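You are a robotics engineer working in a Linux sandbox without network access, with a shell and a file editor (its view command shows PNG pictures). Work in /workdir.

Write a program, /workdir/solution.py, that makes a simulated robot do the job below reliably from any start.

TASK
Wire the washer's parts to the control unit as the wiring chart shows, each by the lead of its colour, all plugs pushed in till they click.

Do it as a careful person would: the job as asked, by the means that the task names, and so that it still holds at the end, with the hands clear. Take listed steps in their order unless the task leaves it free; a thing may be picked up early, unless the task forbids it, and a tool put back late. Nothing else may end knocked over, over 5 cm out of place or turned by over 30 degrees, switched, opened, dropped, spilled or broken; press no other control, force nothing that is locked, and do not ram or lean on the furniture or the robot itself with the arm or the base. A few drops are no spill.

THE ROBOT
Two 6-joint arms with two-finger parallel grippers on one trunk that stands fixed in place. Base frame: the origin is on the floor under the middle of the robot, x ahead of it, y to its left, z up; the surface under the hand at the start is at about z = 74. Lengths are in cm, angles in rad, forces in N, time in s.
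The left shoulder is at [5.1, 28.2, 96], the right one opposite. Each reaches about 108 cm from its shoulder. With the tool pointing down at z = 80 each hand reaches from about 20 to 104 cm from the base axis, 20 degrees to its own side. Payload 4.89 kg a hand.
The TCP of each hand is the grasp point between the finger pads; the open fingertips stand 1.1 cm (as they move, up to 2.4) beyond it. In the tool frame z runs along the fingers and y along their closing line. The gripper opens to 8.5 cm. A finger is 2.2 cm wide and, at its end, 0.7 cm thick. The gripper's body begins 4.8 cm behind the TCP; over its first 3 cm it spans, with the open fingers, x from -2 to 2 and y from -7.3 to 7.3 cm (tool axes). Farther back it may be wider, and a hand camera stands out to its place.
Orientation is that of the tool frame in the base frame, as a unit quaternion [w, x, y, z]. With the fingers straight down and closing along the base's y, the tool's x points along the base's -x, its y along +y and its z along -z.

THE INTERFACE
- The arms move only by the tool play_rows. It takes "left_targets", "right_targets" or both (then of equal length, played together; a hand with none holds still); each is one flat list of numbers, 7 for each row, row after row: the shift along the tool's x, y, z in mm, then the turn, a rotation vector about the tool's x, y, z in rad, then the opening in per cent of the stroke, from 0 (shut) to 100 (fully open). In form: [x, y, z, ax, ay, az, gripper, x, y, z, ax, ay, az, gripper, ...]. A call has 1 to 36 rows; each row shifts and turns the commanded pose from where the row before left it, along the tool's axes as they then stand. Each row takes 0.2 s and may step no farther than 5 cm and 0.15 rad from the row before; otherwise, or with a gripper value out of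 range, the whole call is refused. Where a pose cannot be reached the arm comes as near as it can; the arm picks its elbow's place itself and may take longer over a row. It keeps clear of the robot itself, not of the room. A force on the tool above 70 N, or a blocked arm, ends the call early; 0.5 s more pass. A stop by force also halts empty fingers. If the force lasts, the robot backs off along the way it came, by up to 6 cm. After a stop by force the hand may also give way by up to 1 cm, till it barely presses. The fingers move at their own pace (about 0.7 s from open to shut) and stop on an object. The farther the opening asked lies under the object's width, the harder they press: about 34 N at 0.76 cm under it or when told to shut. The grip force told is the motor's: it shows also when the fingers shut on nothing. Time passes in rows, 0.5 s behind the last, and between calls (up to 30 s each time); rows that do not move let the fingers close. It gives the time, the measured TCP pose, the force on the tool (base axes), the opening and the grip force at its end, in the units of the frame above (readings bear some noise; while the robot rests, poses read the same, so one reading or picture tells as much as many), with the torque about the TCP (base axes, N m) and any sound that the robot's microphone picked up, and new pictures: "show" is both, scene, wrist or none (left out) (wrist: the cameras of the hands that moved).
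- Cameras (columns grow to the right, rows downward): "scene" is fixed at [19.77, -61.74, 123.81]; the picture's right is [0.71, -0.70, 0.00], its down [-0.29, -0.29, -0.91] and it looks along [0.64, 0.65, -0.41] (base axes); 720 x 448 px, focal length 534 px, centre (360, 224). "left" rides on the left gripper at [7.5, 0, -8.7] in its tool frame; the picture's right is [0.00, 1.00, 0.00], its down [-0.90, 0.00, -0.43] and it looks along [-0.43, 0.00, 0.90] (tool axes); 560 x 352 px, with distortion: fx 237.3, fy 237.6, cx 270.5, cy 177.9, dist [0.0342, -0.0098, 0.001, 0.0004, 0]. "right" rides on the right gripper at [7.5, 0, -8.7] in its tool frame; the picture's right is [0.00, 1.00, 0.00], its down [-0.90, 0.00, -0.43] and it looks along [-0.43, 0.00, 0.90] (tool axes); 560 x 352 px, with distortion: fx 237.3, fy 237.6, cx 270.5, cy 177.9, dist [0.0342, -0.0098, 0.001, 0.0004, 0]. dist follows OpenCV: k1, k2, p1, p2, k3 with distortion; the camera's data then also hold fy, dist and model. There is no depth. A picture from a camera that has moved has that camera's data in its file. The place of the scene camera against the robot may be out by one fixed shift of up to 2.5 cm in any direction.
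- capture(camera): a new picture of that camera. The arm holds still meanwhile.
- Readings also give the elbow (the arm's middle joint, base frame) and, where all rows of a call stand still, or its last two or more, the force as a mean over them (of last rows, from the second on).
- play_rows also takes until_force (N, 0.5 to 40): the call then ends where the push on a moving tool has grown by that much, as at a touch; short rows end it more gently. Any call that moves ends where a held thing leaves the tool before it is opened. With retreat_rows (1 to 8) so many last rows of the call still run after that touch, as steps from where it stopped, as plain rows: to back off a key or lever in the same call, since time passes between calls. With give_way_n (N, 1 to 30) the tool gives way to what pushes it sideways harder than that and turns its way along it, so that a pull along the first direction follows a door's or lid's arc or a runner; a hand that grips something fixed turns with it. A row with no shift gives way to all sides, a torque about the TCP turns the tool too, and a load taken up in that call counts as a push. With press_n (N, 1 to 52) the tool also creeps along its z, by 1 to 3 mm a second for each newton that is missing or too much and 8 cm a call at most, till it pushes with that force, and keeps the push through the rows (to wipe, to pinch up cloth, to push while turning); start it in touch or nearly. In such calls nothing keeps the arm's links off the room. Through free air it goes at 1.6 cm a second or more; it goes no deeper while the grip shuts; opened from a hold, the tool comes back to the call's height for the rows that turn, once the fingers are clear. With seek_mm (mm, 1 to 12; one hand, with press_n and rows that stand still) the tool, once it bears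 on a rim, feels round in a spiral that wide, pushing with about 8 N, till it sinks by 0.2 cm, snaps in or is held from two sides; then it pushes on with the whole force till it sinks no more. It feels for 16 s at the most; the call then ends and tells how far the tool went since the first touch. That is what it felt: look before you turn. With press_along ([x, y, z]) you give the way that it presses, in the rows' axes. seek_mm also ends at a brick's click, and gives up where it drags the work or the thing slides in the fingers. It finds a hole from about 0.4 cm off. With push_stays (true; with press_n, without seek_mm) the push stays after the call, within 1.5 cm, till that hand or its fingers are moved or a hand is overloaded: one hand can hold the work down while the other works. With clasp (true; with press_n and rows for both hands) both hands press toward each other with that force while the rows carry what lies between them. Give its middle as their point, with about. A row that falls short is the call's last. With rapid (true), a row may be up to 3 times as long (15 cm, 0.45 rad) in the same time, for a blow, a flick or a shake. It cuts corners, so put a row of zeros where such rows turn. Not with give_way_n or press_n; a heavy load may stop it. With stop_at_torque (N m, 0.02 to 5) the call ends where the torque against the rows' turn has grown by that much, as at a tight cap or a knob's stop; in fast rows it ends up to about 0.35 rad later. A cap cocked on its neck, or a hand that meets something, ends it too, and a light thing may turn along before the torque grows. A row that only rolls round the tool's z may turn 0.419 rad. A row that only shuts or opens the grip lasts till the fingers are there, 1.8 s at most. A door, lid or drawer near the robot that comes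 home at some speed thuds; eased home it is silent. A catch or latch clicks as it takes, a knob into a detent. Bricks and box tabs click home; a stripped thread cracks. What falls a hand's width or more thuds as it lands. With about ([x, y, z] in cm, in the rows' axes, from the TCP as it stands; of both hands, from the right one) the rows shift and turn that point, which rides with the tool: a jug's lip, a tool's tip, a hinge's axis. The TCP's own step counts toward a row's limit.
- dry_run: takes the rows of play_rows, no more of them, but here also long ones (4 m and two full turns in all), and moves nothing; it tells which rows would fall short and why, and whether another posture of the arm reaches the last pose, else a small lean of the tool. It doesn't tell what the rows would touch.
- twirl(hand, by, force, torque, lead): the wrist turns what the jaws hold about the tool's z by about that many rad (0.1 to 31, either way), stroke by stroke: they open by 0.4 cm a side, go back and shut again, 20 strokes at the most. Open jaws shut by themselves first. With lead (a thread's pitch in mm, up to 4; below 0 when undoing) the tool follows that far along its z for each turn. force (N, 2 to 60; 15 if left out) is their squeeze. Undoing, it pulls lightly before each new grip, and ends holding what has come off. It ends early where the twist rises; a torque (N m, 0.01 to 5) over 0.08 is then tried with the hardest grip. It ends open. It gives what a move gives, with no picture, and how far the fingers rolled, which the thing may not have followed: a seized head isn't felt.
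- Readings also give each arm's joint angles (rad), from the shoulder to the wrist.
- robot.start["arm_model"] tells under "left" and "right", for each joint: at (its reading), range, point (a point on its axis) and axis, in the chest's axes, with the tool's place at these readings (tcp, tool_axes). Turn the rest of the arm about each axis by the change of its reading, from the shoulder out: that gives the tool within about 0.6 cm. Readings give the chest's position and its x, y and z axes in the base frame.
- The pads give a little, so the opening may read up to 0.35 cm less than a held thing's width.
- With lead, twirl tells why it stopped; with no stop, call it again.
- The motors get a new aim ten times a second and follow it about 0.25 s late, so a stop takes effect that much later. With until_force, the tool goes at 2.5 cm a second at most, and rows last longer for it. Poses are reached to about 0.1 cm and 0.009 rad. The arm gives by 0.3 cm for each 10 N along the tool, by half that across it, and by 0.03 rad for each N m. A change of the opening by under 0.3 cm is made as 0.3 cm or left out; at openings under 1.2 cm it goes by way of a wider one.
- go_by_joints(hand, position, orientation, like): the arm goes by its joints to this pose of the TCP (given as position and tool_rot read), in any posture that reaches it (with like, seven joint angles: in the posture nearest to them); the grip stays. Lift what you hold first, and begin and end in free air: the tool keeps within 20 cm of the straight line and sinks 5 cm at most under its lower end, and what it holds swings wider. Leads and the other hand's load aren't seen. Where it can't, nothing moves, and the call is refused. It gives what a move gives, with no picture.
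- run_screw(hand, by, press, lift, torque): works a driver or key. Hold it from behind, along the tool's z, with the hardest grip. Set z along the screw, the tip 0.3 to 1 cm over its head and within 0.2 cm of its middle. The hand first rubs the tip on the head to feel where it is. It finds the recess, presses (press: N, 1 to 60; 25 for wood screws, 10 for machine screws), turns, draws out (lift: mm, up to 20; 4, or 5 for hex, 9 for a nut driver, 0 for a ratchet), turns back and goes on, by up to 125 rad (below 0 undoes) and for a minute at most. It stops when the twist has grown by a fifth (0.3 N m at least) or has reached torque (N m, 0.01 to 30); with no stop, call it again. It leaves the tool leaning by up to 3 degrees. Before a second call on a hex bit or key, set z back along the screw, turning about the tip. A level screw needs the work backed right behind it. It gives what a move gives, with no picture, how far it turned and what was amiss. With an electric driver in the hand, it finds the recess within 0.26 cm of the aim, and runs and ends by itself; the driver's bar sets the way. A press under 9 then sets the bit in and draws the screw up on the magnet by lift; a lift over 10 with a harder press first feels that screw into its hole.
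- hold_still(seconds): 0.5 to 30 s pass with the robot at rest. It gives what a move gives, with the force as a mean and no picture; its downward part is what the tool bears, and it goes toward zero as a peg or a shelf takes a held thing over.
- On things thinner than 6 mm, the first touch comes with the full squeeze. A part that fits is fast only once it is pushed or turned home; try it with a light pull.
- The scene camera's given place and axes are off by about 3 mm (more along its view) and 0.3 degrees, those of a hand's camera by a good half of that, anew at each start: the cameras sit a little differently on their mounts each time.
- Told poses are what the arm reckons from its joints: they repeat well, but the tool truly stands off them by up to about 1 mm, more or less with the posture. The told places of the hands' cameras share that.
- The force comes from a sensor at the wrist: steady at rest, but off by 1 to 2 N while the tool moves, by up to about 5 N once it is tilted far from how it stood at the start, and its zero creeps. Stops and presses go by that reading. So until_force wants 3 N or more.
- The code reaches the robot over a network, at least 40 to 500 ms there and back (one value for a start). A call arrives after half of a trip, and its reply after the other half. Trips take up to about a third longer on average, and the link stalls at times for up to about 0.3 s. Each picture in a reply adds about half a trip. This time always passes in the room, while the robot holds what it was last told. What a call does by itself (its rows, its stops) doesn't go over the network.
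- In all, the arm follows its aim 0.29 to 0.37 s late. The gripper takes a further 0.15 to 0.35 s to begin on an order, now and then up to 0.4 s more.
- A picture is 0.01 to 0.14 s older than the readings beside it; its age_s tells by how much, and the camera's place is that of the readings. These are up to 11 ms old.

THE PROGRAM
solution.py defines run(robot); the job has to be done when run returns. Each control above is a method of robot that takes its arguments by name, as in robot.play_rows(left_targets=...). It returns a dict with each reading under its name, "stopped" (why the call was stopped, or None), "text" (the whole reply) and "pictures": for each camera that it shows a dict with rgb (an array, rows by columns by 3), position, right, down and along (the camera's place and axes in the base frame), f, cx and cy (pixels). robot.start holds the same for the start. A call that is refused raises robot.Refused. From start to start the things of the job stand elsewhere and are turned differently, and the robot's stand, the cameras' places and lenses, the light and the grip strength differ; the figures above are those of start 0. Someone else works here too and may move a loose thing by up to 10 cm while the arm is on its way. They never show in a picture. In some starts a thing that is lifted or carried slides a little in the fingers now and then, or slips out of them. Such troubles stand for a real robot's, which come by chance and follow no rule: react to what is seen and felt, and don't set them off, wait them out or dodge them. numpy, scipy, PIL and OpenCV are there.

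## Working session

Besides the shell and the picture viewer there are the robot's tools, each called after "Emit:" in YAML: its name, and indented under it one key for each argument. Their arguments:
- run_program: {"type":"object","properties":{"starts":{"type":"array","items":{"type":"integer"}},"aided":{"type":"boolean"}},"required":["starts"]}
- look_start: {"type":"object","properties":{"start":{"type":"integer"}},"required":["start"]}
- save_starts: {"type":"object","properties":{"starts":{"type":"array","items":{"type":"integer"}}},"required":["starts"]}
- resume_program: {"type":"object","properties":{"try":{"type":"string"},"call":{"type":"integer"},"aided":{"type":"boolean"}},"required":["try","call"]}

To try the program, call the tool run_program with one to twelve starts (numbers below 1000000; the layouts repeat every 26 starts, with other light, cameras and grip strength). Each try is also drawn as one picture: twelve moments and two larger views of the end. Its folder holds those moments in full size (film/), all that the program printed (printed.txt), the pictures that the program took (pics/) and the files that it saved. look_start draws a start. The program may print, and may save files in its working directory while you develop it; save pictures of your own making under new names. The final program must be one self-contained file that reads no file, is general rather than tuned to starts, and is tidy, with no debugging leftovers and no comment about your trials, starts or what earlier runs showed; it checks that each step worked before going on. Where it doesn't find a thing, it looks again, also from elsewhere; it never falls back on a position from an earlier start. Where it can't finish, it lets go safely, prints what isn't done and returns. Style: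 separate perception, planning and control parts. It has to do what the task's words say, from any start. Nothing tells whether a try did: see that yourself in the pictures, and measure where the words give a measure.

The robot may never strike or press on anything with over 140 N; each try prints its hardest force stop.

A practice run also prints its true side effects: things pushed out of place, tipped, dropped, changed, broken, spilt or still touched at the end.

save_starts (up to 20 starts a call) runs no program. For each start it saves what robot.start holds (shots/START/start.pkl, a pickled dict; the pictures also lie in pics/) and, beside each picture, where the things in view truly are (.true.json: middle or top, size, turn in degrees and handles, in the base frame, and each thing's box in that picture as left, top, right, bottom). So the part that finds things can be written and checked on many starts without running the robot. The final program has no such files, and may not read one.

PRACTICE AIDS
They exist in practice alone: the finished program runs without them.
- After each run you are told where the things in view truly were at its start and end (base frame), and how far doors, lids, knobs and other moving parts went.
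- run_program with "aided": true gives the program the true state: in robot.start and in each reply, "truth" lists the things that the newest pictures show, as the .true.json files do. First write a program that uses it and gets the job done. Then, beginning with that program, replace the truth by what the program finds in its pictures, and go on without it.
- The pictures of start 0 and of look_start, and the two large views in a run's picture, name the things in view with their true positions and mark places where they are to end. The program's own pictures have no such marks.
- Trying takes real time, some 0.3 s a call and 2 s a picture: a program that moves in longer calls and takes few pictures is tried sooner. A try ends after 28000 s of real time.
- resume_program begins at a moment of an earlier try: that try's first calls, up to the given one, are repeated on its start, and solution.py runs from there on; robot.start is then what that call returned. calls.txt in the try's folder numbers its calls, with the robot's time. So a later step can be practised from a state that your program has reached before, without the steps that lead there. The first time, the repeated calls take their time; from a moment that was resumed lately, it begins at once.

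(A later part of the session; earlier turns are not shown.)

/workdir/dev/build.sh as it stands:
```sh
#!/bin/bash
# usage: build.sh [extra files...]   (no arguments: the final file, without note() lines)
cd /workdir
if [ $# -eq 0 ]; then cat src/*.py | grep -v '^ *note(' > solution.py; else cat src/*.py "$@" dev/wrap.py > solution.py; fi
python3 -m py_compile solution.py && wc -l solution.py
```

```bash
cd /workdir; cat src/10_camera.py src/20_sockets.py src/25_colour.py src/30_chart.py
```

```text
# ---------------------------------------------------------------- perception: cameras

class View:
    """One picture with the place and the lens of its camera."""

    def __init__(self, picture, tool, opening):
        self.rgb = picture["rgb"]
        self.grey = cv2.cvtColor(self.rgb, cv2.COLOR_RGB2GRAY).astype(np.float32)
        self.position = self.told = np.array(picture["position"], float)
        self.tint = np.ones(3, np.float32)
        u, _, vt = np.linalg.svd(np.array([picture[k] for k in ("right", "down", "along")], float))
        self.axes = u @ vt
        self.focal = np.array([picture["f"], picture.get("fy", picture["f"])], float)
        self.centre = np.array([picture["cx"], picture["cy"]], float)
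        self.dist = np.array(picture.get("dist", np.zeros(5)), float)
        self.tool, self.opening = tool, opening
        self.cache = {}

    def calibrate(self, mount, tint):
        self.position, self.tint = self.told + self.tool[1] @ mount, tint
        return self

    def project(self, points):
        """Pixels of the points; those behind the camera or far outside land outside the picture."""
        c = (np.asarray(points, float) - self.position) @ self.axes.T
        depth = np.maximum(c[..., 2], 1e-3)
        x, y = np.clip(c[..., 0] / depth, -1.6, 1.6), np.clip(c[..., 1] / depth, -1.2, 1.2)
        k1, k2, p1, p2, k3 = self.dist
        r = x * x + y * y
        gain = 1 + r * (k1 + r * (k2 + r * k3))
        u = x * gain + 2 * p1 * x * y + p2 * (r + 2 * x * x)
        v = y * gain + p1 * (r + 2 * y * y) + 2 * p2 * x * y
        return np.where(c[..., 2:] > 0.5, np.stack([u, v], -1) * self.focal + self.centre, -1e3)

    def rays(self, pixels):
        matrix = np.array([[self.focal[0], 0, self.centre[0]], [0, self.focal[1], self.centre[1]], [0, 0, 1]])
        flat = cv2.undistortPoints(np.array(pixels, float).reshape(-1, 1, 2), matrix, self.dist).reshape(-1, 2)
        return unit(np.c_[flat, np.ones(len(flat))] @ self.axes)

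    def on_plane(self, pixels, point, normal):
        rays = self.rays(pixels)
        return self.position + rays * ((point - self.position) @ normal / (rays @ normal))[:, None]

    def inside(self, pixels, margin=0):
        height, width = self.grey.shape
        return ((pixels[..., 0] >= margin) & (pixels[..., 0] <= width - 1 - margin)
                & (pixels[..., 1] >= margin) & (pixels[..., 1] <= height - 1 - margin))

    def rectify(self, image, centre, right, up, size, step):
        """The patch of a plane round centre, seen square on, with step cm to the pixel."""
        a, b = [(np.arange(n) - (n - 1) / 2) * step for n in (int(round(s / step)) for s in size)]
        pixels = self.project(centre + a[None, :, None] * right - b[:, None, None] * up).astype(np.float32)
        return cv2.remap(image, pixels[..., 0], pixels[..., 1], cv2.INTER_CUBIC, borderMode=cv2.BORDER_REPLICATE)


def sample(image, pixels, order=1):
    """The image's values at the pixels: blended, or with order 0 the nearest."""
    if order == 0:
        cols, rows = (np.clip(np.round(pixels[..., k]).astype(int), 0, image.shape[1 - k] - 1) for k in (0, 1))
        return image[rows, cols]
    return ndimage.map_coordinates(image, [pixels[..., 1], pixels[..., 0]], order=1, mode="nearest")


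def triangulate(origins, rays, weights=None):
    """The point nearest to all the rays, and its distance from each."""
    weights = np.ones(len(rays)) if weights is None else np.asarray(weights)
    across = np.eye(3) - rays[:, :, None] * rays[:, None, :]
    point = np.linalg.solve(np.einsum("n,nij->ij", weights, across) + 1e-9 * np.eye(3),
                            np.einsum("n,nij,nj->i", weights, across, origins))
    return point, np.linalg.norm(np.einsum("nij,nj->ni", across, point - origins), axis=1)


# Edges of an open finger: two ends and the way to the brighter side (tool axes, y from the pad's face).
FINGER_EDGES = [
    ((1.1, 0.15, 0.3), (1.1, 0.15, -2.3), (0, 1, 0)),
    ((1.1, 0.68, -0.9), (1.1, 0.68, -2.3), (0, -1, 0)),
    ((1.1, 0.25, -2.65), (1.1, 0.58, -2.65), (0, 0, 1)),
    ((0.4, 0.0, 1.1), (-0.4, 0.0, 1.1), (0, 0, 1)),
    ((-1.1, 0.0, 0.2), (-1.1, 0.0, -2.2), (-1, 0, 0)),
]


def mount_error(views):
    """How far a hand's camera sits from its told place (tool axes), judged by the open fingers."""
    view = views[0]
    position, axes = view.tool
    image = cv2.GaussianBlur(np.log(np.mean([v.grey for v in views], axis=0) + 10), (0, 0), 0.8)
    points, normals = [], []
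    for (a, b, bright), side in itertools.product(FINGER_EDGES, (1, -1)):
        mirror = np.array([1, side, 1])
        line = position + (np.linspace(a, b, 12) + [0, view.opening / 2, 0]) * mirror @ axes.T
        pixels = view.project(line)
        normal = unit(pixels[-1] - pixels[0])[::-1] * [1, -1]
        normal *= np.sign(normal @ (view.project(line[0] + 0.05 * axes @ (bright * mirror)) - pixels[0]))
        points.append(line)
        normals.append(np.tile(normal, (len(line), 1)))
    points, normals = np.vstack(points), np.vstack(normals)
    points = points + view.position - view.told

    def mismatch(shift):
        pixels = view.project(points - (shift @ axes.T)[..., None, :])
        return -np.tanh(2 * (sample(image, pixels + normals) - sample(image, pixels - normals))).mean(-1)

    grid = np.array(list(itertools.product(np.arange(-0.48, 0.5, 0.06), repeat=3)))
    start = grid[np.argmin(mismatch(grid))]
    return minimize(mismatch, start, method="Nelder-Mead",
                    options={"initial_simplex": start + 0.03 * np.eye(4, 3), "xatol": 1e-3}).x



def table_tint(views):
    """The colour in which a camera shows the grey table under the hand."""
    colours = []
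    for view in views:
        spots = np.array([[x, y, 0] for x in range(-4, 13) for y in range(-20, 21)]) + [*view.tool[0][:2], TABLE_Z]
        pixels = np.round(view.project(spots)).astype(int)
        pixels = pixels[view.inside(pixels)]
        colours.append(view.rgb[pixels[:, 1], pixels[:, 0]][~hand_mask(view)[pixels[:, 1], pixels[:, 0]]])
    return np.median(np.vstack(colours), axis=0).astype(np.float32)


def hand_mask(view):
    """The pixels that the camera's own gripper hides."""
    if "hand" not in view.cache:
        mask = np.zeros(view.grey.shape, np.uint8)
        position, axes = view.tool
        for side, first in itertools.product((1, -1), range(len(FINGER) - 2)):
            corners = [[x * half, side * min(view.opening / 2 + y, 6.5), tip_reach(view.opening) - height]
                       for height, half, outer in FINGER[first:first + 2] for x in (1, -1) for y in (0, outer)]
            pixels = np.round(view.project(position + corners @ axes.T)).astype(np.int32)
            cv2.fillConvexPoly(mask, cv2.convexHull(pixels), 1)
        view.cache["hand"] = cv2.dilate(mask, np.ones((7, 7))) > 0
    return view.cache["hand"]

# ---------------------------------------------------------------- perception: sockets

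@dataclass
class Board:
    """The row of sockets from left to right; axes: into the sockets, to the left, up."""
    sockets: np.ndarray
    axes: np.ndarray

    @property
    def heading(self):
        return np.arctan2(self.axes[1, 0], self.axes[0, 0])

    @property
    def origin(self):
        return np.append(self.sockets[:, :2].mean(0), TABLE_Z)

    def local(self, points):
        """Depth behind the faces, distance left of the row's middle, height over the table."""
        return (points - self.origin) @ self.axes

    def place(self, points):
        return self.origin + np.asarray(points, float) @ self.axes.T


def socket_pattern(step, size):
    """The hole and the rim of a socket as masks of a rectified patch."""
    a, b = [np.abs(np.arange(n) - (n - 1) / 2) * step for n in (int(round(s / step)) for s in size)]

    def box(width, height):
        return np.outer(np.clip((height / 2 - b) / step + 0.5, 0, 1), np.clip((width / 2 - a) / step + 0.5, 0, 1))

    return box(*SOCKET_HOLE), box(*SOCKET_RIM) - box(*SOCKET_HOLE)


def dark_windows(view):
    """Middles (pixels) and areas of the dark four-sided spots that lie within a bright frame."""
    grey = cv2.GaussianBlur(view.grey, (0, 0), 0.6)
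    top = np.percentile(grey, 97)
    found = []
    for level in (0.5, 0.4, 0.3):
        count, labels, stats, middles = cv2.connectedComponentsWithStats((grey < level * top).astype(np.uint8), connectivity=4)
        for i in range(1, count):
            x, y, w, h, area = stats[i]
            if not (20 <= area <= 900 and 1.0 < w / h < 4.5 and view.inside(np.array([[x, y], [x + w, y + h]]), 4).all()):
                continue
            spot = (labels[y - 3:y + h + 3, x - 3:x + w + 3] == i).astype(np.uint8)
            patch = grey[y - 3:y + h + 3, x - 3:x + w + 3]
            hull = cv2.fillConvexPoly(np.zeros_like(spot), cv2.convexHull(cv2.findNonZero(spot)), 1)
            ring = cv2.dilate(spot, np.ones((5, 5))) > cv2.dilate(spot, np.ones((3, 3)))
            if (area > 0.88 * hull.sum() and np.percentile(patch[ring], 20) > 1.6 * np.median(patch[spot > 0])
                    and all(np.linalg.norm(middles[i] - m) > 3 for m, _ in found)):
                found.append((middles[i], area))
    return found


def socket_candidates(views):
    """Points at which two or more views show a dark window of a socket's size."""
    spots = [(k, view.position, view.rays(middle)[0], area)
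             for k, view in enumerate(views) for middle, area in dark_windows(view)]
    points = []
    for pair in itertools.combinations(spots, 2):
        origins, rays = np.array([s[1] for s in pair]), np.array([s[2] for s in pair])
        if pair[0][0] == pair[1][0] or rays[0] @ rays[1] > np.cos(8 * DEG):
            continue
        point, misses = triangulate(origins, rays)
        if misses.max() > 0.2 or not TABLE_Z + 1 < point[2] < TABLE_Z + 10:
            continue
        sizes = []
        for (k, origin, ray, area) in pair:
            distance, slant = (point - origin) @ ray, ray @ views[k].axes[2]
            sizes.append(area * distance ** 2 * slant ** 3 / views[k].focal.prod() / max(ray[0], 0.1))
        if all(0.55 < size / np.prod(SOCKET_HOLE) < 1.5 for size in sizes):
            points.append(point)
    return np.array(points).reshape(-1, 3)


def match_socket(view, point, axes, reach=0.6):
    """Where on the face through the point the view shows a socket, or None."""
    step, inner = 0.025, np.array(SOCKET_RIM) - 0.25
    corners = point + np.array([[0, a, b] for a in (-1.5, 1.5) for b in (-1.1, 1.1)]) @ axes.T
    if not view.inside(view.project(corners), 2).all() or unit(point - view.position) @ axes[:, 0] < 0.45:
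        return None
    patch = view.rectify(view.grey, point, -axes[:, 1], UP, inner + 2 * reach, step)
    pattern = cv2.GaussianBlur(socket_pattern(step, inner)[1].astype(np.float32), (0, 0), 2.0)
    score = cv2.matchTemplate(patch, pattern, cv2.TM_CCOEFF_NORMED)
    row, col = np.unravel_index(np.argmax(score), score.shape)
    if score[row, col] < 0.85 or not (0 < row < score.shape[0] - 1 and 0 < col < score.shape[1] - 1):
        return None

    def peak(a, b, c):
        return 0.5 * (a - c) / min(a - 2 * b + c, -1e-9)

    right = (col + peak(*score[row, col - 1:col + 2]) - (score.shape[1] - 1) / 2) * step
    down = (row + peak(*score[row - 1:row + 2, col]) - (score.shape[0] - 1) / 2) * step
    return point - right * axes[:, 1] - down * UP


def locate_socket(views, point, axes):
    """A socket's place from all the views that show it, or None if they don't fix it."""
    for reach in (0.7, 0.3):
        seen = [(view.position, match_socket(view, point, axes, reach)) for view in views]
        origins = np.array([origin for origin, spot in seen if spot is not None])
        if len(origins) < 2:
            return None
        offsets = np.array([spot for _, spot in seen if spot is not None]) - origins
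        rays = unit(offsets)
        if (rays @ rays.T).min() > np.cos(10 * DEG):
            return None
        point, misses = triangulate(origins, rays, 1 / (offsets ** 2).sum(1))
    return point if np.median(misses) < 0.15 else None


def row_axes(points):
    slope = np.polyfit(points[:, 1], points[:, 0], 1)[0]
    return heading_frame(-np.arctan(slope))


def find_board(views):
    """The level, straight row of sockets that the views show, or None."""
    points = socket_candidates(views)
    best = np.zeros((0, 3))
    for a, b in itertools.combinations(points[::max(1, len(points) // 60)], 2):
        way = (b - a) * [1, 1, 0]
        if abs(way[1]) < 10 or abs(way[0]) > 0.5 * abs(way[1]) or abs(a[2] - b[2]) > 0.5:
            continue
        row = points[np.linalg.norm(np.cross(points - a, unit(way)), axis=1) < 0.7]
        if len(np.unique(np.round(row[:, 1] / 3))) > len(np.unique(np.round(best[:, 1] / 3))):
            best = row
    if len(best) < 3:
        return None
    axes = row_axes(best)
    best = best[np.argsort(-best[:, 1])]
    groups = np.split(best, np.flatnonzero(-np.diff(best[:, 1]) > 1.2) + 1)
    sockets = [locate_socket(views, np.median(group, axis=0), axes) for group in groups]
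    sockets = np.array([socket for socket in sockets if socket is not None])
    return Board(sockets, row_axes(sockets)) if len(sockets) > 2 else None


# ---------------------------------------------------------------- perception: colours

# Hue, tolerance (degrees) and least saturation of each lead's colour under neutral light.
COLOURS = {"red": (1, 14, 0.33), "yellow": (50, 11, 0.36), "green": (133, 30, 0.24),
           "blue": (221, 20, 0.30), "purple": (270, 22, 0.26)}
COLOUR_INDEX = {name: i for i, name in enumerate(COLOURS)}
PLAIN, DARK = len(COLOURS), len(COLOURS) + 1


def balanced(view):
    """The picture without its colour cast, scaled so that the grey of the table is 1."""
    if "balanced" not in view.cache:
        view.cache["balanced"] = cv2.GaussianBlur(view.rgb.astype(np.float32), (0, 0), 0.5) / view.tint
    return view.cache["balanced"]


def colour_labels(view):
    """For each pixel the index of its colour, or PLAIN, or DARK."""
    if "labels" not in view.cache:
        hue, saturation, value = cv2.split(cv2.cvtColor(balanced(view), cv2.COLOR_RGB2HSV))
        labels = np.where(value < 0.42, DARK, PLAIN).astype(np.uint8)
        for i, (middle, tolerance, least) in enumerate(COLOURS.values()):
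            near = np.abs((hue - middle + 180) % 360 - 180) < tolerance
            labels[near & (saturation > least) & (saturation * value > 0.13)] = i
        view.cache["labels"] = labels
    return view.cache["labels"]


# ---------------------------------------------------------------- perception: chart

BAR_LENGTH, ROW_PITCH = 200, 64      # pixels of the rectified chart


@dataclass
class ChartRow:
    """One line of the chart: the lead's colour and pictures of the port's and the part's name."""
    colour: str
    port: np.ndarray
    part: np.ndarray


def colour_bars(view):
    """Colour and both ends (pixels, the reader's left first) of each straight bar on bright paper."""
    labels, bright = colour_labels(view), balanced(view).min(2)
    bars = []
    for colour, index in COLOUR_INDEX.items():
        count, parts, stats, _ = cv2.connectedComponentsWithStats((labels == index).astype(np.uint8))
        for i in np.flatnonzero(stats[1:, cv2.CC_STAT_AREA] > 80) + 1:
            pixels = np.argwhere(parts == i)[:, ::-1].astype(float)
            middle = pixels.mean(0)
            _, spread, (along, across) = np.linalg.svd(pixels - middle, full_matrices=False)
            length, width = spread * np.sqrt(12 / len(pixels))
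            along = along * np.sign(along @ view.axes[:2, 1])
            ends = middle + np.outer([0.5, -0.5], along) * length
            beside = middle + np.outer([1, -1], across) * (width / 2 + 2)
            if (8 < length / width < 30 and len(pixels) > 0.75 * length * width and view.inside(ends, 12).all()
                    and sample(bright, beside).max() > 0.7):
                bars.append((colour, ends))
    return bars


def lettering(cell):
    """The print in a framed cell of the chart, cut to its bounds; ink is bright."""
    paper = np.percentile(cell, 70)
    ink = np.clip(1 - cell / paper, 0, 1)
    count, parts, stats, _ = cv2.connectedComponentsWithStats((ink > 0.55 * np.percentile(ink, 97)).astype(np.uint8))
    letters = [i for i, (_, y, _, h, area) in enumerate(stats)
               if i and y > 0 and y + h < len(cell) and h > 0.3 * len(cell) and area > 40]
    if not letters:
        return None
    rows, cols = np.nonzero(np.isin(parts, letters))
    return ink[max(rows.min() - 2, 0):rows.max() + 3, max(cols.min() - 2, 0):cols.max() + 3].astype(np.float32)


def read_chart(view):
    """The chart's lines from top to bottom, or None if the view doesn't show them all."""
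    bars = colour_bars(view)
    choices = [[bar for bar in bars if bar[0] == colour] for colour in COLOURS]
    best = (4.5, None, None)
    for column in itertools.product(*choices):
        column = sorted(column, key=lambda bar: -view.rays(bar[1].mean(0))[0, 2])
        seen = view.rays(np.vstack([ends for _, ends in column])) @ view.axes.T
        layout = np.array([[x, row * ROW_PITCH] for row in range(len(column)) for x in (0, BAR_LENGTH)], float)
        warp, _ = cv2.findHomography(layout, seen[:, :2] / seen[:, 2:])
        if warp is not None:
            fitted = cv2.perspectiveTransform(layout[None], warp)[0]
            error = np.abs(fitted - seen[:, :2] / seen[:, 2:]).max() * view.focal[0]
            best = min(best, (error, column, warp), key=lambda entry: entry[0])
    _, column, warp = best
    if column is None:
        return None

    def cell(left, right, row):
        grid = np.stack(np.meshgrid(np.arange(left, right) * 1.0, row * ROW_PITCH + np.arange(-31, 14.0)), -1)
        flat = cv2.perspectiveTransform(grid, warp)
        pixels = view.project(view.position + 10 * np.dstack([flat, np.ones(flat.shape[:2])]) @ view.axes)
        return lettering(sample(view.grey, pixels)) if view.inside(pixels).all() else None

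    rows = [ChartRow(colour, cell(-52, -6, row), cell(BAR_LENGTH + 3, BAR_LENGTH + 208, row))
            for row, (colour, _) in enumerate(column)]
    return None if any(row.port is None or row.part is None for row in rows) else rows


def label_likeness(views, board, index, word, is_port):
    """How well the print above a socket agrees with a word from the chart (1 at best)."""
    step, socket = 0.04, board.sockets[index]
    centre, size = (socket + 1.9 * UP, (3.0, 2.6)) if is_port else (socket + 2.5 * UP, (9.0, 2.0))
    widths = np.arange(1.1, 2.1, 0.1) if is_port else np.arange(4.4, 8.4, 0.1)
    heights = (1.5, 1.7, 1.9) if is_port else (0.7, 0.85, 1.0)
    corners = centre + np.outer([-0.5, 0.5], board.axes[:, 1]) * size[0]
    usable = [view for view in views if view.inside(view.project(corners)).all()]
    usable.sort(key=lambda view: np.linalg.norm(view.position - centre))
    best = 0.0
    for view in usable[:3]:
        patch = view.rectify(view.grey, centre, -board.axes[:, 1], UP, size, step)
        for width, height in itertools.product(widths, heights):
            model = cv2.resize(word, (int(width / step), int(height / step)), interpolation=cv2.INTER_AREA)
            score = cv2.matchTemplate(patch, cv2.GaussianBlur(model, (0, 0), 1.0), cv2.TM_CCOEFF_NORMED)
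            best = max(best, -score.min() if is_port else np.abs(score).max())
    return best


def match_chart(rows, board, views):
    """For each colour its two sockets (the port's first), or None if the labels leave a doubt."""
    count = len(rows)
    if len(board.sockets) != 2 * count:
        return None
    place = board.local(board.sockets)[:, 1]
    first = np.argmin(place[:count + 1] - place[count - 1:])
    ports = list(range(first, first + count))
    parts = [i for i in range(2 * count) if i not in ports]
    chosen = []
    for sockets, is_port in ((ports, True), (parts, False)):
        scores = np.array([[label_likeness(views, board, i, row.port if is_port else row.part, is_port)
                            for i in sockets] for row in rows])
        totals = sorted((scores[range(count), order].sum(), order) for order in itertools.permutations(range(count)))
        if totals[-1][0] < 0.65 * count or totals[-1][0] - totals[-2][0] < 0.1:
            return None
        chosen.append([sockets[k] for k in totals[-1][1]])
    return {row.colour: pair for row, pair in zip(rows, zip(*chosen))}
```

```bash
cd /workdir; cat src/40_leads.py
```

```text
# ---------------------------------------------------------------- perception: leads and plugs

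VOXEL = 0.2
BEVEL = 0.1
EDGE_NOISE = 0.6
LOOSE = (1.5, 1.5, 1.5, 0.5, 0.25, 0.6)
CORNERS = np.array(list(itertools.product((-0.5, 0.5), repeat=3)))
BODY_BLOCK = CORNERS * BODY
NOSE_BLOCK = CORNERS * NOSE + [(BODY[0] + NOSE[0]) / 2, 0, 0]
BOOT_BLOCK = CORNERS * BOOT - [(BODY[0] + BOOT[0]) / 2, 0, 0]
# Points on the lower rear and the upper front edge of a held plug, where its outline begins and ends.
HELD_EDGES = np.array([[-1.47, y, -0.77] for y in (-0.78, -0.68, -0.58, 0.58, 0.68, 0.78)]
                      + [[1.44, y, 0.74] for y in np.linspace(-0.72, 0.72, 8)])


@dataclass
class Plug:
    colour: str
    centre: np.ndarray
    axes: np.ndarray
    fit: float = 0.0                 # share of its outline that the pictures bear out

    def place(self, points):
        return self.centre + np.asarray(points, float) @ self.axes.T

    def local(self, points):
        return (points - self.centre) @ self.axes

    @property
    def tip(self):
        return self.place([BODY[0] / 2 + NOSE[0], 0, 0])

    @property
    def heading(self):
        return np.arctan2(self.axes[1, 0], self.axes[0, 0])

    @property
    def roll(self):
        return np.arctan2(self.axes[2, 1], self.axes[2, 2])

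    @property
    def on_side(self):
        return bool(abs(self.roll) > 45 * DEG)

    def stepped(self, step):
        """The plug shifted and turned along its own axes."""
        return replace(self, centre=self.place(step[:3]), axes=self.axes @ rotation(step[3:]))

    def in_tool(self, tool):
        return Plug(self.colour, (self.centre - tool[0]) @ tool[1], tool[1].T @ self.axes, self.fit)

    def carried_by(self, tool):
        return Plug(self.colour, tool[0] + tool[1] @ self.centre, tool[1] @ self.axes, self.fit)

    def surface(self):
        """Points that fill the body, the nose and the boot."""
        def fill(block):
            steps = [np.linspace(low, high, int((high - low) / 0.3) + 2) for low, high in zip(block[0], block[-1])]
            return np.stack(np.meshgrid(*steps), -1).reshape(-1, 3)
        return self.place(np.vstack([fill(block) for block in (BODY_BLOCK, NOSE_BLOCK, BOOT_BLOCK)]))


@dataclass
class Scene:
    """The loose plugs, the plugs in the sockets (by socket), and points along each colour's lead."""
    loose: list = field(default_factory=list)
    plugged: dict = field(default_factory=dict)
    leads: dict = field(default_factory=dict)

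    @property
    def plugs(self):
        return self.loose + list(self.plugged.values())

    def without_lead(self, colour):
        return replace(self, leads={**self.leads, colour: np.zeros((0, 3))})


def colour_votes(view):
    """Per pixel: which colours it shows (a bit each), and whether something might hide a lead there."""
    if "votes" not in view.cache:
        labels, near = colour_labels(view), np.ones((3, 3), np.uint8)
        bits = sum(cv2.dilate((labels == i).astype(np.uint8), near) << i for i in range(len(COLOURS)))
        view.cache["votes"] = bits, (bits > 0) | (cv2.dilate((labels == DARK).astype(np.uint8), near) > 0)
    return view.cache["votes"]


def colour_hull(views, colour, board):
    """The points before the board that show this colour in three views and bare table in none."""
    index = COLOUR_INDEX[colour]
    heights = TABLE_Z + np.arange(VOXEL, 9, VOXEL)
    cells = [np.zeros((0, 3))]
    for view in views:
        pixels = np.argwhere(colour_labels(view) == index)[::2, ::-1]
        if len(pixels):
            rays = view.rays(pixels)
            rays = rays[rays[:, 2] < -0.2]
            points = view.position + rays[:, None] * ((heights - view.position[2]) / rays[:, 2:])[..., None]
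            local = board.local(points)
            cells.append(np.round(points[(local[..., 0] < -0.1) & (local[..., 0] > -45) & (np.abs(local[..., 1]) < 75)] / VOXEL))
    keys = np.unique((np.vstack(cells).astype(np.int64) + 1024) @ [1 << 24, 1 << 12, 1])
    points = (np.stack([keys >> 24, keys >> 12 & 4095, keys & 4095], 1) - 1024) * VOXEL
    votes, hidden = np.zeros(len(points), int), np.zeros(len(points), int)
    for view in views:
        pixels = view.project(points)
        inside = view.inside(pixels)
        bits, covered, hand = (sample(image, pixels, order=0) for image in (*colour_votes(view), hand_mask(view)))
        shows = inside & (bits >> index & 1 > 0)
        misses = inside & ~hand & ~shows
        keep = ~misses | covered
        points, votes, hidden = points[keep], (votes + shows)[keep], (hidden + misses)[keep]
    return points[(votes >= 3) & (hidden < votes - 1)]


def outline(view, plug, block, count):
    """Samples of the outline of the body or the nose: points in the plug's frame, outward normals in the picture."""
    corners = block - 2 * BEVEL * CORNERS
    pixels = view.project(plug.place(corners))
    order = cv2.convexHull(pixels.astype(np.float32), returnPoints=False)[:, 0]
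    points, normals = [np.zeros((0, 3))], [np.zeros((0, 2))]
    for a, b in zip(order, np.roll(order, -1)):
        way = pixels[b] - pixels[a]
        if np.linalg.norm(way) > 3:
            normal = unit(way)[::-1] * [1, -1]
            points.append(np.linspace(corners[a], corners[b], count + 2)[1:-1])
            normals.append(np.tile(normal * np.sign(normal @ (pixels[a] - pixels.mean(0))), (count, 1)))
    return np.vstack(points), np.vstack(normals)


def overlaps(view, plug, block, pixels):
    """Which pixels lie on this block of the plug, or right beside it."""
    hull = cv2.convexHull(view.project(plug.place(block)).astype(np.float32))
    return np.array([cv2.pointPolygonTest(hull, tuple(pixel), True) > -1.0 for pixel in pixels.tolist()], bool)


def colour_edges(view, colour, pixels, normals, reach):
    """How far along each normal the colour ends (pixels); nan where it doesn't end within reach."""
    step, side = 0.5, 5
    offsets = np.arange(-reach - side * step, reach + (side + 1) * step, step)
    lines = pixels[:, None] + offsets[:, None] * normals[:, None]
    shows = sample(colour_labels(view), lines, order=0) == COLOUR_INDEX[colour]
    ends = shows[:, side:-side - 1] & ~shows[:, side + 1:-side] & shows[:, side - 3:-side - 4] & ~shows[:, 2 * side:-1]
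    nearest = np.argmin(np.where(ends, np.abs(offsets[side:-side - 1]), np.inf), axis=1)
    window = lines[np.arange(len(pixels))[:, None], nearest[:, None] + np.arange(2 * side + 1)]
    profile = np.stack([sample(balanced(view)[..., k], window) for k in range(3)], -1)
    change = profile[:, 0] - profile[:, -1]
    share = np.einsum("nsk,nk->ns", profile - profile[:, -1:], change) / ((change ** 2).sum(1)[:, None] + 1e-6)
    found = offsets[nearest] + (np.clip(share, 0, 1).sum(1) - 0.5) * step
    return np.where(ends.any(1) & view.inside(pixels, reach), found, np.nan)


def white_edges(view, pixels, normals, reach):
    """How far along each normal the white of a nose ends (pixels); nan where it doesn't end within reach."""
    offsets = np.arange(-reach - 1, reach + 1.1, 0.25)
    lines = pixels[:, None] + offsets[:, None] * normals[:, None]
    white = np.min([sample(balanced(view)[..., k], lines) for k in range(3)], axis=0)
    drop = white[:, :-8] - white[:, 8:]
    best = np.argmax(drop, axis=1)
    found = (drop.max(1, initial=0) > 0.12) & (best > 0) & (best < drop.shape[1] - 1)
    return np.where(found, offsets[4:-4][best], np.nan)


def edge_equations(view, plug, reach, nose):
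    """For each outline sample: its miss (pixels), and how steps of the plug and of the picture change that."""
    scale = view.focal[0] / ((plug.centre - view.position) @ view.axes[2])
    reach = max(2.0, reach * scale)
    cover = NOSE_BLOCK if plug.local(view.position)[0] > 0 else BOOT_BLOCK
    parts = []
    for block, count, hider in [(BODY_BLOCK, 6, cover), (NOSE_BLOCK, 4, BODY_BLOCK)][:1 + nose]:
        points, normals = outline(view, plug, block, count)
        edge = view.project(plug.place(points)) + BEVEL * scale * normals
        free = ~overlaps(view, plug, hider, edge)
        points, normals, edge = points[free], normals[free], edge[free]
        misses = (colour_edges(view, plug.colour, edge, normals, reach) if block is BODY_BLOCK
                  else white_edges(view, edge, normals, reach))
        parts.append((points, normals, misses))
    points, normals, misses = map(np.concatenate, zip(*parts))
    steps = [view.project(plug.stepped(1e-3 * e).place(points)) - view.project(plug.place(points)) for e in np.eye(6)]
    return misses, np.einsum("snk,nk->ns", steps, normals) / 1e-3, np.c_[normals, np.full(len(normals), 0.5)]


def fit_plug(views, plug, reaches, slack=LOOSE, prior=None, drift=0.8, nose=True):
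    """Move the plug's body till its outline lies on the colour's edges in all views.

    reaches: how far edges are sought in each round (cm); slack: how far it may well be from the
    prior pose, in shift and turn along its own axes; drift: how far each picture may be out (pixels).
    """
    prior = prior or plug
    views = [view for view in views if view.inside(view.project(plug.centre), 4)]
    if not views:
        return replace(plug, fit=0.0)
    tie = (EDGE_NOISE / np.r_[slack, np.full(3 * len(views), drift)]) ** 2
    for reach in reaches:
        misses, slopes, normals = zip(*(edge_equations(view, plug, reach, nose) for view in views))
        misses, slopes = np.concatenate(misses), np.hstack([np.vstack(slopes), block_diag(*normals)])
        count, found = len(misses), ~np.isnan(misses)
        if found.sum() < 8:
            return replace(plug, fit=0.0)
        misses, slopes = misses[found], slopes[found]
        back = np.r_[plug.local(prior.centre), turn_between(plug.axes, prior.axes), np.zeros(3 * len(views))]
        step = np.zeros(len(tie))
        for _ in range(8):
            weight = 1 / (1 + ((misses - slopes @ step) / (3 * reach)) ** 2)
            step = np.linalg.solve(slopes.T * weight @ slopes + np.diag(tie), slopes.T * weight @ misses + tie * back)
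        plug = plug.stepped(step[:6])
        plug.fit = np.exp(-((misses - slopes @ step) / 0.6) ** 2 / 2).sum() / count
    return plug


def nose_first(views, plug):
    """The plug turned so that x leads to its white nose, and z points upward rather than down."""
    ends = plug.place([[sign * x, y, 0] for sign in (1, -1) for x in (1.85, 2.1, 2.35) for y in (-0.1, 0.1)])
    lead = 0.0
    for view in views:
        pixels = view.project(ends)
        if view.inside(pixels).all():
            white = sample(balanced(view), pixels, order=0).min(-1).reshape(2, -1).mean(1)
            lead += white[0] - white[1]
    axes = plug.axes * ([1, 1, 1] if lead >= 0 else [-1, -1, 1])
    return replace(plug, axes=axes * ([1, 1, 1] if axes[2, 2] >= 0 else [1, -1, -1]))


def clear_views(views, point):
    """The views that show the point and what is close round it, the nearest first."""
    def shows(view):
        pixels = view.project(point + 1.5 * CORNERS)
        return view.inside(pixels, 6).all() and sample(hand_mask(view), pixels, order=0).mean() < 0.3
    return sorted(filter(shows, views), key=lambda view: np.linalg.norm(view.position - point))


def plug_at(views, colour, points):
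    """The plug that best explains a thick clump of a colour's points."""
    middle = points.mean(0)
    along = np.linalg.svd(points[:, :2] - middle[:2])[2][0]
    middle[2] = max(middle[2] - 0.2, TABLE_Z + BODY[2] / 2)
    views = clear_views(views, middle)[:6]
    if len(views) < 2:
        return None
    best = Plug(colour, middle, np.eye(3))
    for turn in (0, 45, -45, 90):
        if best.fit < 0.6:
            guess = Plug(colour, middle, heading_frame(np.arctan2(along[1], along[0]) + turn * DEG))
            best = max(best, fit_plug(views, guess, (0.8, 0.6, 0.35, 0.2), nose=False), key=lambda plug: plug.fit)
    best = nose_first(views, best)

    def likelihood(plug):
        sunk = TABLE_Z - plug.place(BODY_BLOCK)[:, 2].min()
        return plug.fit - 0.5 * max(sunk - 0.15, 0) - 0.03 * abs(plug.axes[2, 1])

    rolled = [fit_plug(views, best.stepped([0, 0, 0, roll * DEG, 0, 0]), (0.4, 0.3, 0.2)) for roll in (0, 90, 45, -45)]
    return nose_first(views, max(rolled, key=likelihood))


def plug_in_socket(views, colour, points, board, index):
    """The plug of this colour that sits in the socket, however deep, or None."""
    seated = Plug(colour, board.sockets[index] - BODY[0] / 2 * board.axes[:, 0], board.axes)
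    if (np.abs(seated.local(points) + [0.3, 0, 0]) < BODY / 2).all(1).sum() * VOXEL ** 3 < 0.4 * BODY.prod():
        return None
    plug = fit_plug(clear_views(views, seated.centre)[:6], seated.stepped([-0.3, 0, 0, 0, 0, 0]), (0.7, 0.4, 0.2),
                    slack=(1.0, 0.1, 0.1, 0.03, 0.08, 0.08), nose=False)
    return plug if plug.fit > 0.35 and np.abs(seated.local(plug.centre)[1:]).max() < 0.5 else None


def loose_plugs(views, colour, points, known):
    """The plugs of a colour besides the known ones, sought where its points are thickest."""
    plugs, tried = list(known), [plug.centre for plug in known]
    while len(plugs) < 2 and len(tried) < 5:
        for middle in tried:
            points = points[np.linalg.norm(points - middle, axis=1) > 2.4]
        seeds = points[::5]
        crowd = cKDTree(points).query_ball_point(seeds, 1.0, return_length=True) if len(seeds) else np.zeros(1)
        if crowd.max() * VOXEL ** 3 < 1.6:
            break
        middle = seeds[np.argmax(crowd)]
        plug = plug_at(views, colour, seeds[(crowd > 0.6 * crowd.max()) & (np.linalg.norm(seeds - middle, axis=1) < 2.6)])
        if plug and plug.fit > 0.4 and all(np.linalg.norm(plug.centre - other.centre) > 1.5 for other in plugs):
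            plugs.append(plug)
            middle = plug.centre
        tried.append(middle)
    return plugs[len(known):]


def lead_core(points, plugs):
    """The middle line of a lead: the points outside its plugs, each drawn in to its neighbours' mean."""
    for plug in plugs:
        beside = plug.local(points + np.outer(np.clip(plug.centre[2] - points[:, 2], -3.0, 1.5), UP))
        points = points[(np.abs(beside[:, 0] - 0.3) > 2.3) | (np.linalg.norm(beside[:, 1:], axis=1) > 1.7)]
    if len(points) == 0:
        return points
    tree = cKDTree(points)
    seeds = points[np.unique(np.round(points / 0.4), axis=0, return_index=True)[1]]
    for _ in range(3):
        near = tree.query_ball_point(seeds, 0.7)
        seeds = np.array([points[i].mean(0) for i in near if len(i) > 4]).reshape(-1, 3)
    seeds[:, 2] = np.maximum(seeds[:, 2], TABLE_Z + LEAD_RADIUS)
    return seeds


def lead_spots(plug, points):
    """Straight, low spots of a plug's lead: each one's place, the heading to the plug, the length of lead to it."""
    points = np.vstack([plug.place(BOOT_BLOCK).mean(0), points])
    gaps = distance_matrix(points, points)
    along = dijkstra(np.where(gaps < 5.0, gaps, 0), indices=0)
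    for i in np.flatnonzero((along > 3) & (along < 30) & (points[:, 2] < TABLE_Z + 0.9)):
        near = gaps[i] < 1.6
        if near.sum() > 4 and np.ptp(along[near]) > 2:
            way, place = np.polyfit(along[near] - along[i], points[near], 1)
            if np.abs(place + np.outer(along[near] - along[i], way) - points[near]).max() < 0.35:
                yield place, np.arctan2(-way[1], -way[0]), along[i]


def find_scene(views, board, wiring):
    scene = Scene()
    for colour, sockets in wiring.items():
        points = colour_hull(views, colour, board)
        plugged = {index: plug for index in sockets if (plug := plug_in_socket(views, colour, points, board, index))}
        loose = loose_plugs(views, colour, points, list(plugged.values()))
        scene.plugged.update(plugged)
        scene.loose += loose
        scene.leads[colour] = lead_core(points, loose + list(plugged.values()))
    return scene


def plug_below(view, views, plug):
    """The plug refitted with a new, close view of it; None if it no longer lies where it did."""
    seen = fit_plug([view], plug, (0.5, 0.3, 0.15), slack=(0.4, 0.4, 0.08, 0.08, 0.05, 0.2))
    if seen.fit < 0.4 or np.linalg.norm(seen.centre - plug.centre) > 0.7:
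        return None
    if np.linalg.norm(seen.centre - plug.centre) > 0.3:
        return seen
    return fit_plug([view] + clear_views(views, plug.centre)[:4], seen, (0.25, 0.2))


def squared(held):
    """A plug in tool axes as it lies once the pads are flat on its sides."""
    nose, across = unit(held.axes[:, 0] * [1, 0, 1]), np.array([0.0, 1.0, 0.0])
    return replace(held, centre=held.centre * [1, 0, 1], axes=np.column_stack([nose, across, np.cross(nose, across)]))


def slipped(held, slide, lift, pitch, roll):
    """A plug in tool axes once it has moved between the pads, and rolled over the fingertips' edges."""
    plug = held.stepped([slide, 0, lift, 0, pitch, 0])
    pivot, turn = plug.place([0, 0, 0.45]), rotation([-roll, 0, 0])
    return replace(plug, centre=pivot + turn @ (plug.centre - pivot), axes=turn @ plug.axes)


def plug_in_hand(view, held, slide=0.0, doubt=0.15):
    """The held plug (tool axes) as the hand's camera shows it, given about how far it has slid forward."""
    def pixels(step):
        return view.project(slipped(held, *step[:4]).carried_by(view.tool).place(HELD_EDGES))

    def misfit(step, rows, slack):
        misses = np.nan_to_num(pixels(step)[:, 1] + step[4] * ways - rows) / 0.4
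        return np.r_[np.arcsinh(misses), (step - [slide, 0, 0, 0, 0]) / [doubt, 0.4, slack, 0.2, 0.6]]

    step, ways = np.array([slide, 0, 0, 0, 0]), np.sign(HELD_EDGES[:, 0])
    for reach in (18, 6, 3):
        rows = pixels(step)[:, 1] + ways * colour_edges(view, held.colour, pixels(step), np.outer(ways, [0, 1]), reach)
        step = least_squares(misfit, step, args=(rows, 0.3)).x
        if abs(step[2]) < 7 * DEG:
            step = least_squares(misfit, step, args=(rows, 0.02)).x
    return slipped(held, *step[:4])
```

```bash
cd /workdir; python3 - <<'E'
import glob,re
for f in sorted(glob.glob('src/*.py')):
    s=open(f).read().strip('\n')
    s=re.sub(r'\n{4,}','\n\n\n',s)
    open(f,'w').write(('' if '00_' in f else '\n\n')+s+'\n')
E
dev/build.sh; python3 -m pyflakes solution.py 2>/dev/null || echo "no pyflakes"; python3 - <<'E'
import ast,re
s=open('/workdir/solution.py').read()
t=ast.parse(s)
names=set()
for n in ast.walk(t):
    if isinstance(n,(ast.FunctionDef,ast.ClassDef)): names.add(n.name)
for n in t.body:
    if isinstance(n,ast.Assign):
        for x in ast.walk(n.targets[0]):
            if isinstance(x,ast.Name): names.add(x.id)
    if isinstance(n,(ast.Import,ast.ImportFrom)):
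        for a in n.names: names.add((a.asname or a.name))
print([n for n in names if len(re.findall(r'\b'+n+r'\b',s))<2])
print(max(map(len,s.split('\n'))), sum(len(l)>120 for l in s.split('\n')))
E
dev/build.sh /dev/null; cp -r src src_v7; rm -r src_v7a
```

```text
1639 solution.py
no pyflakes
['on_plane', 'run', 'on_side']
129 11
1689 solution.py
```

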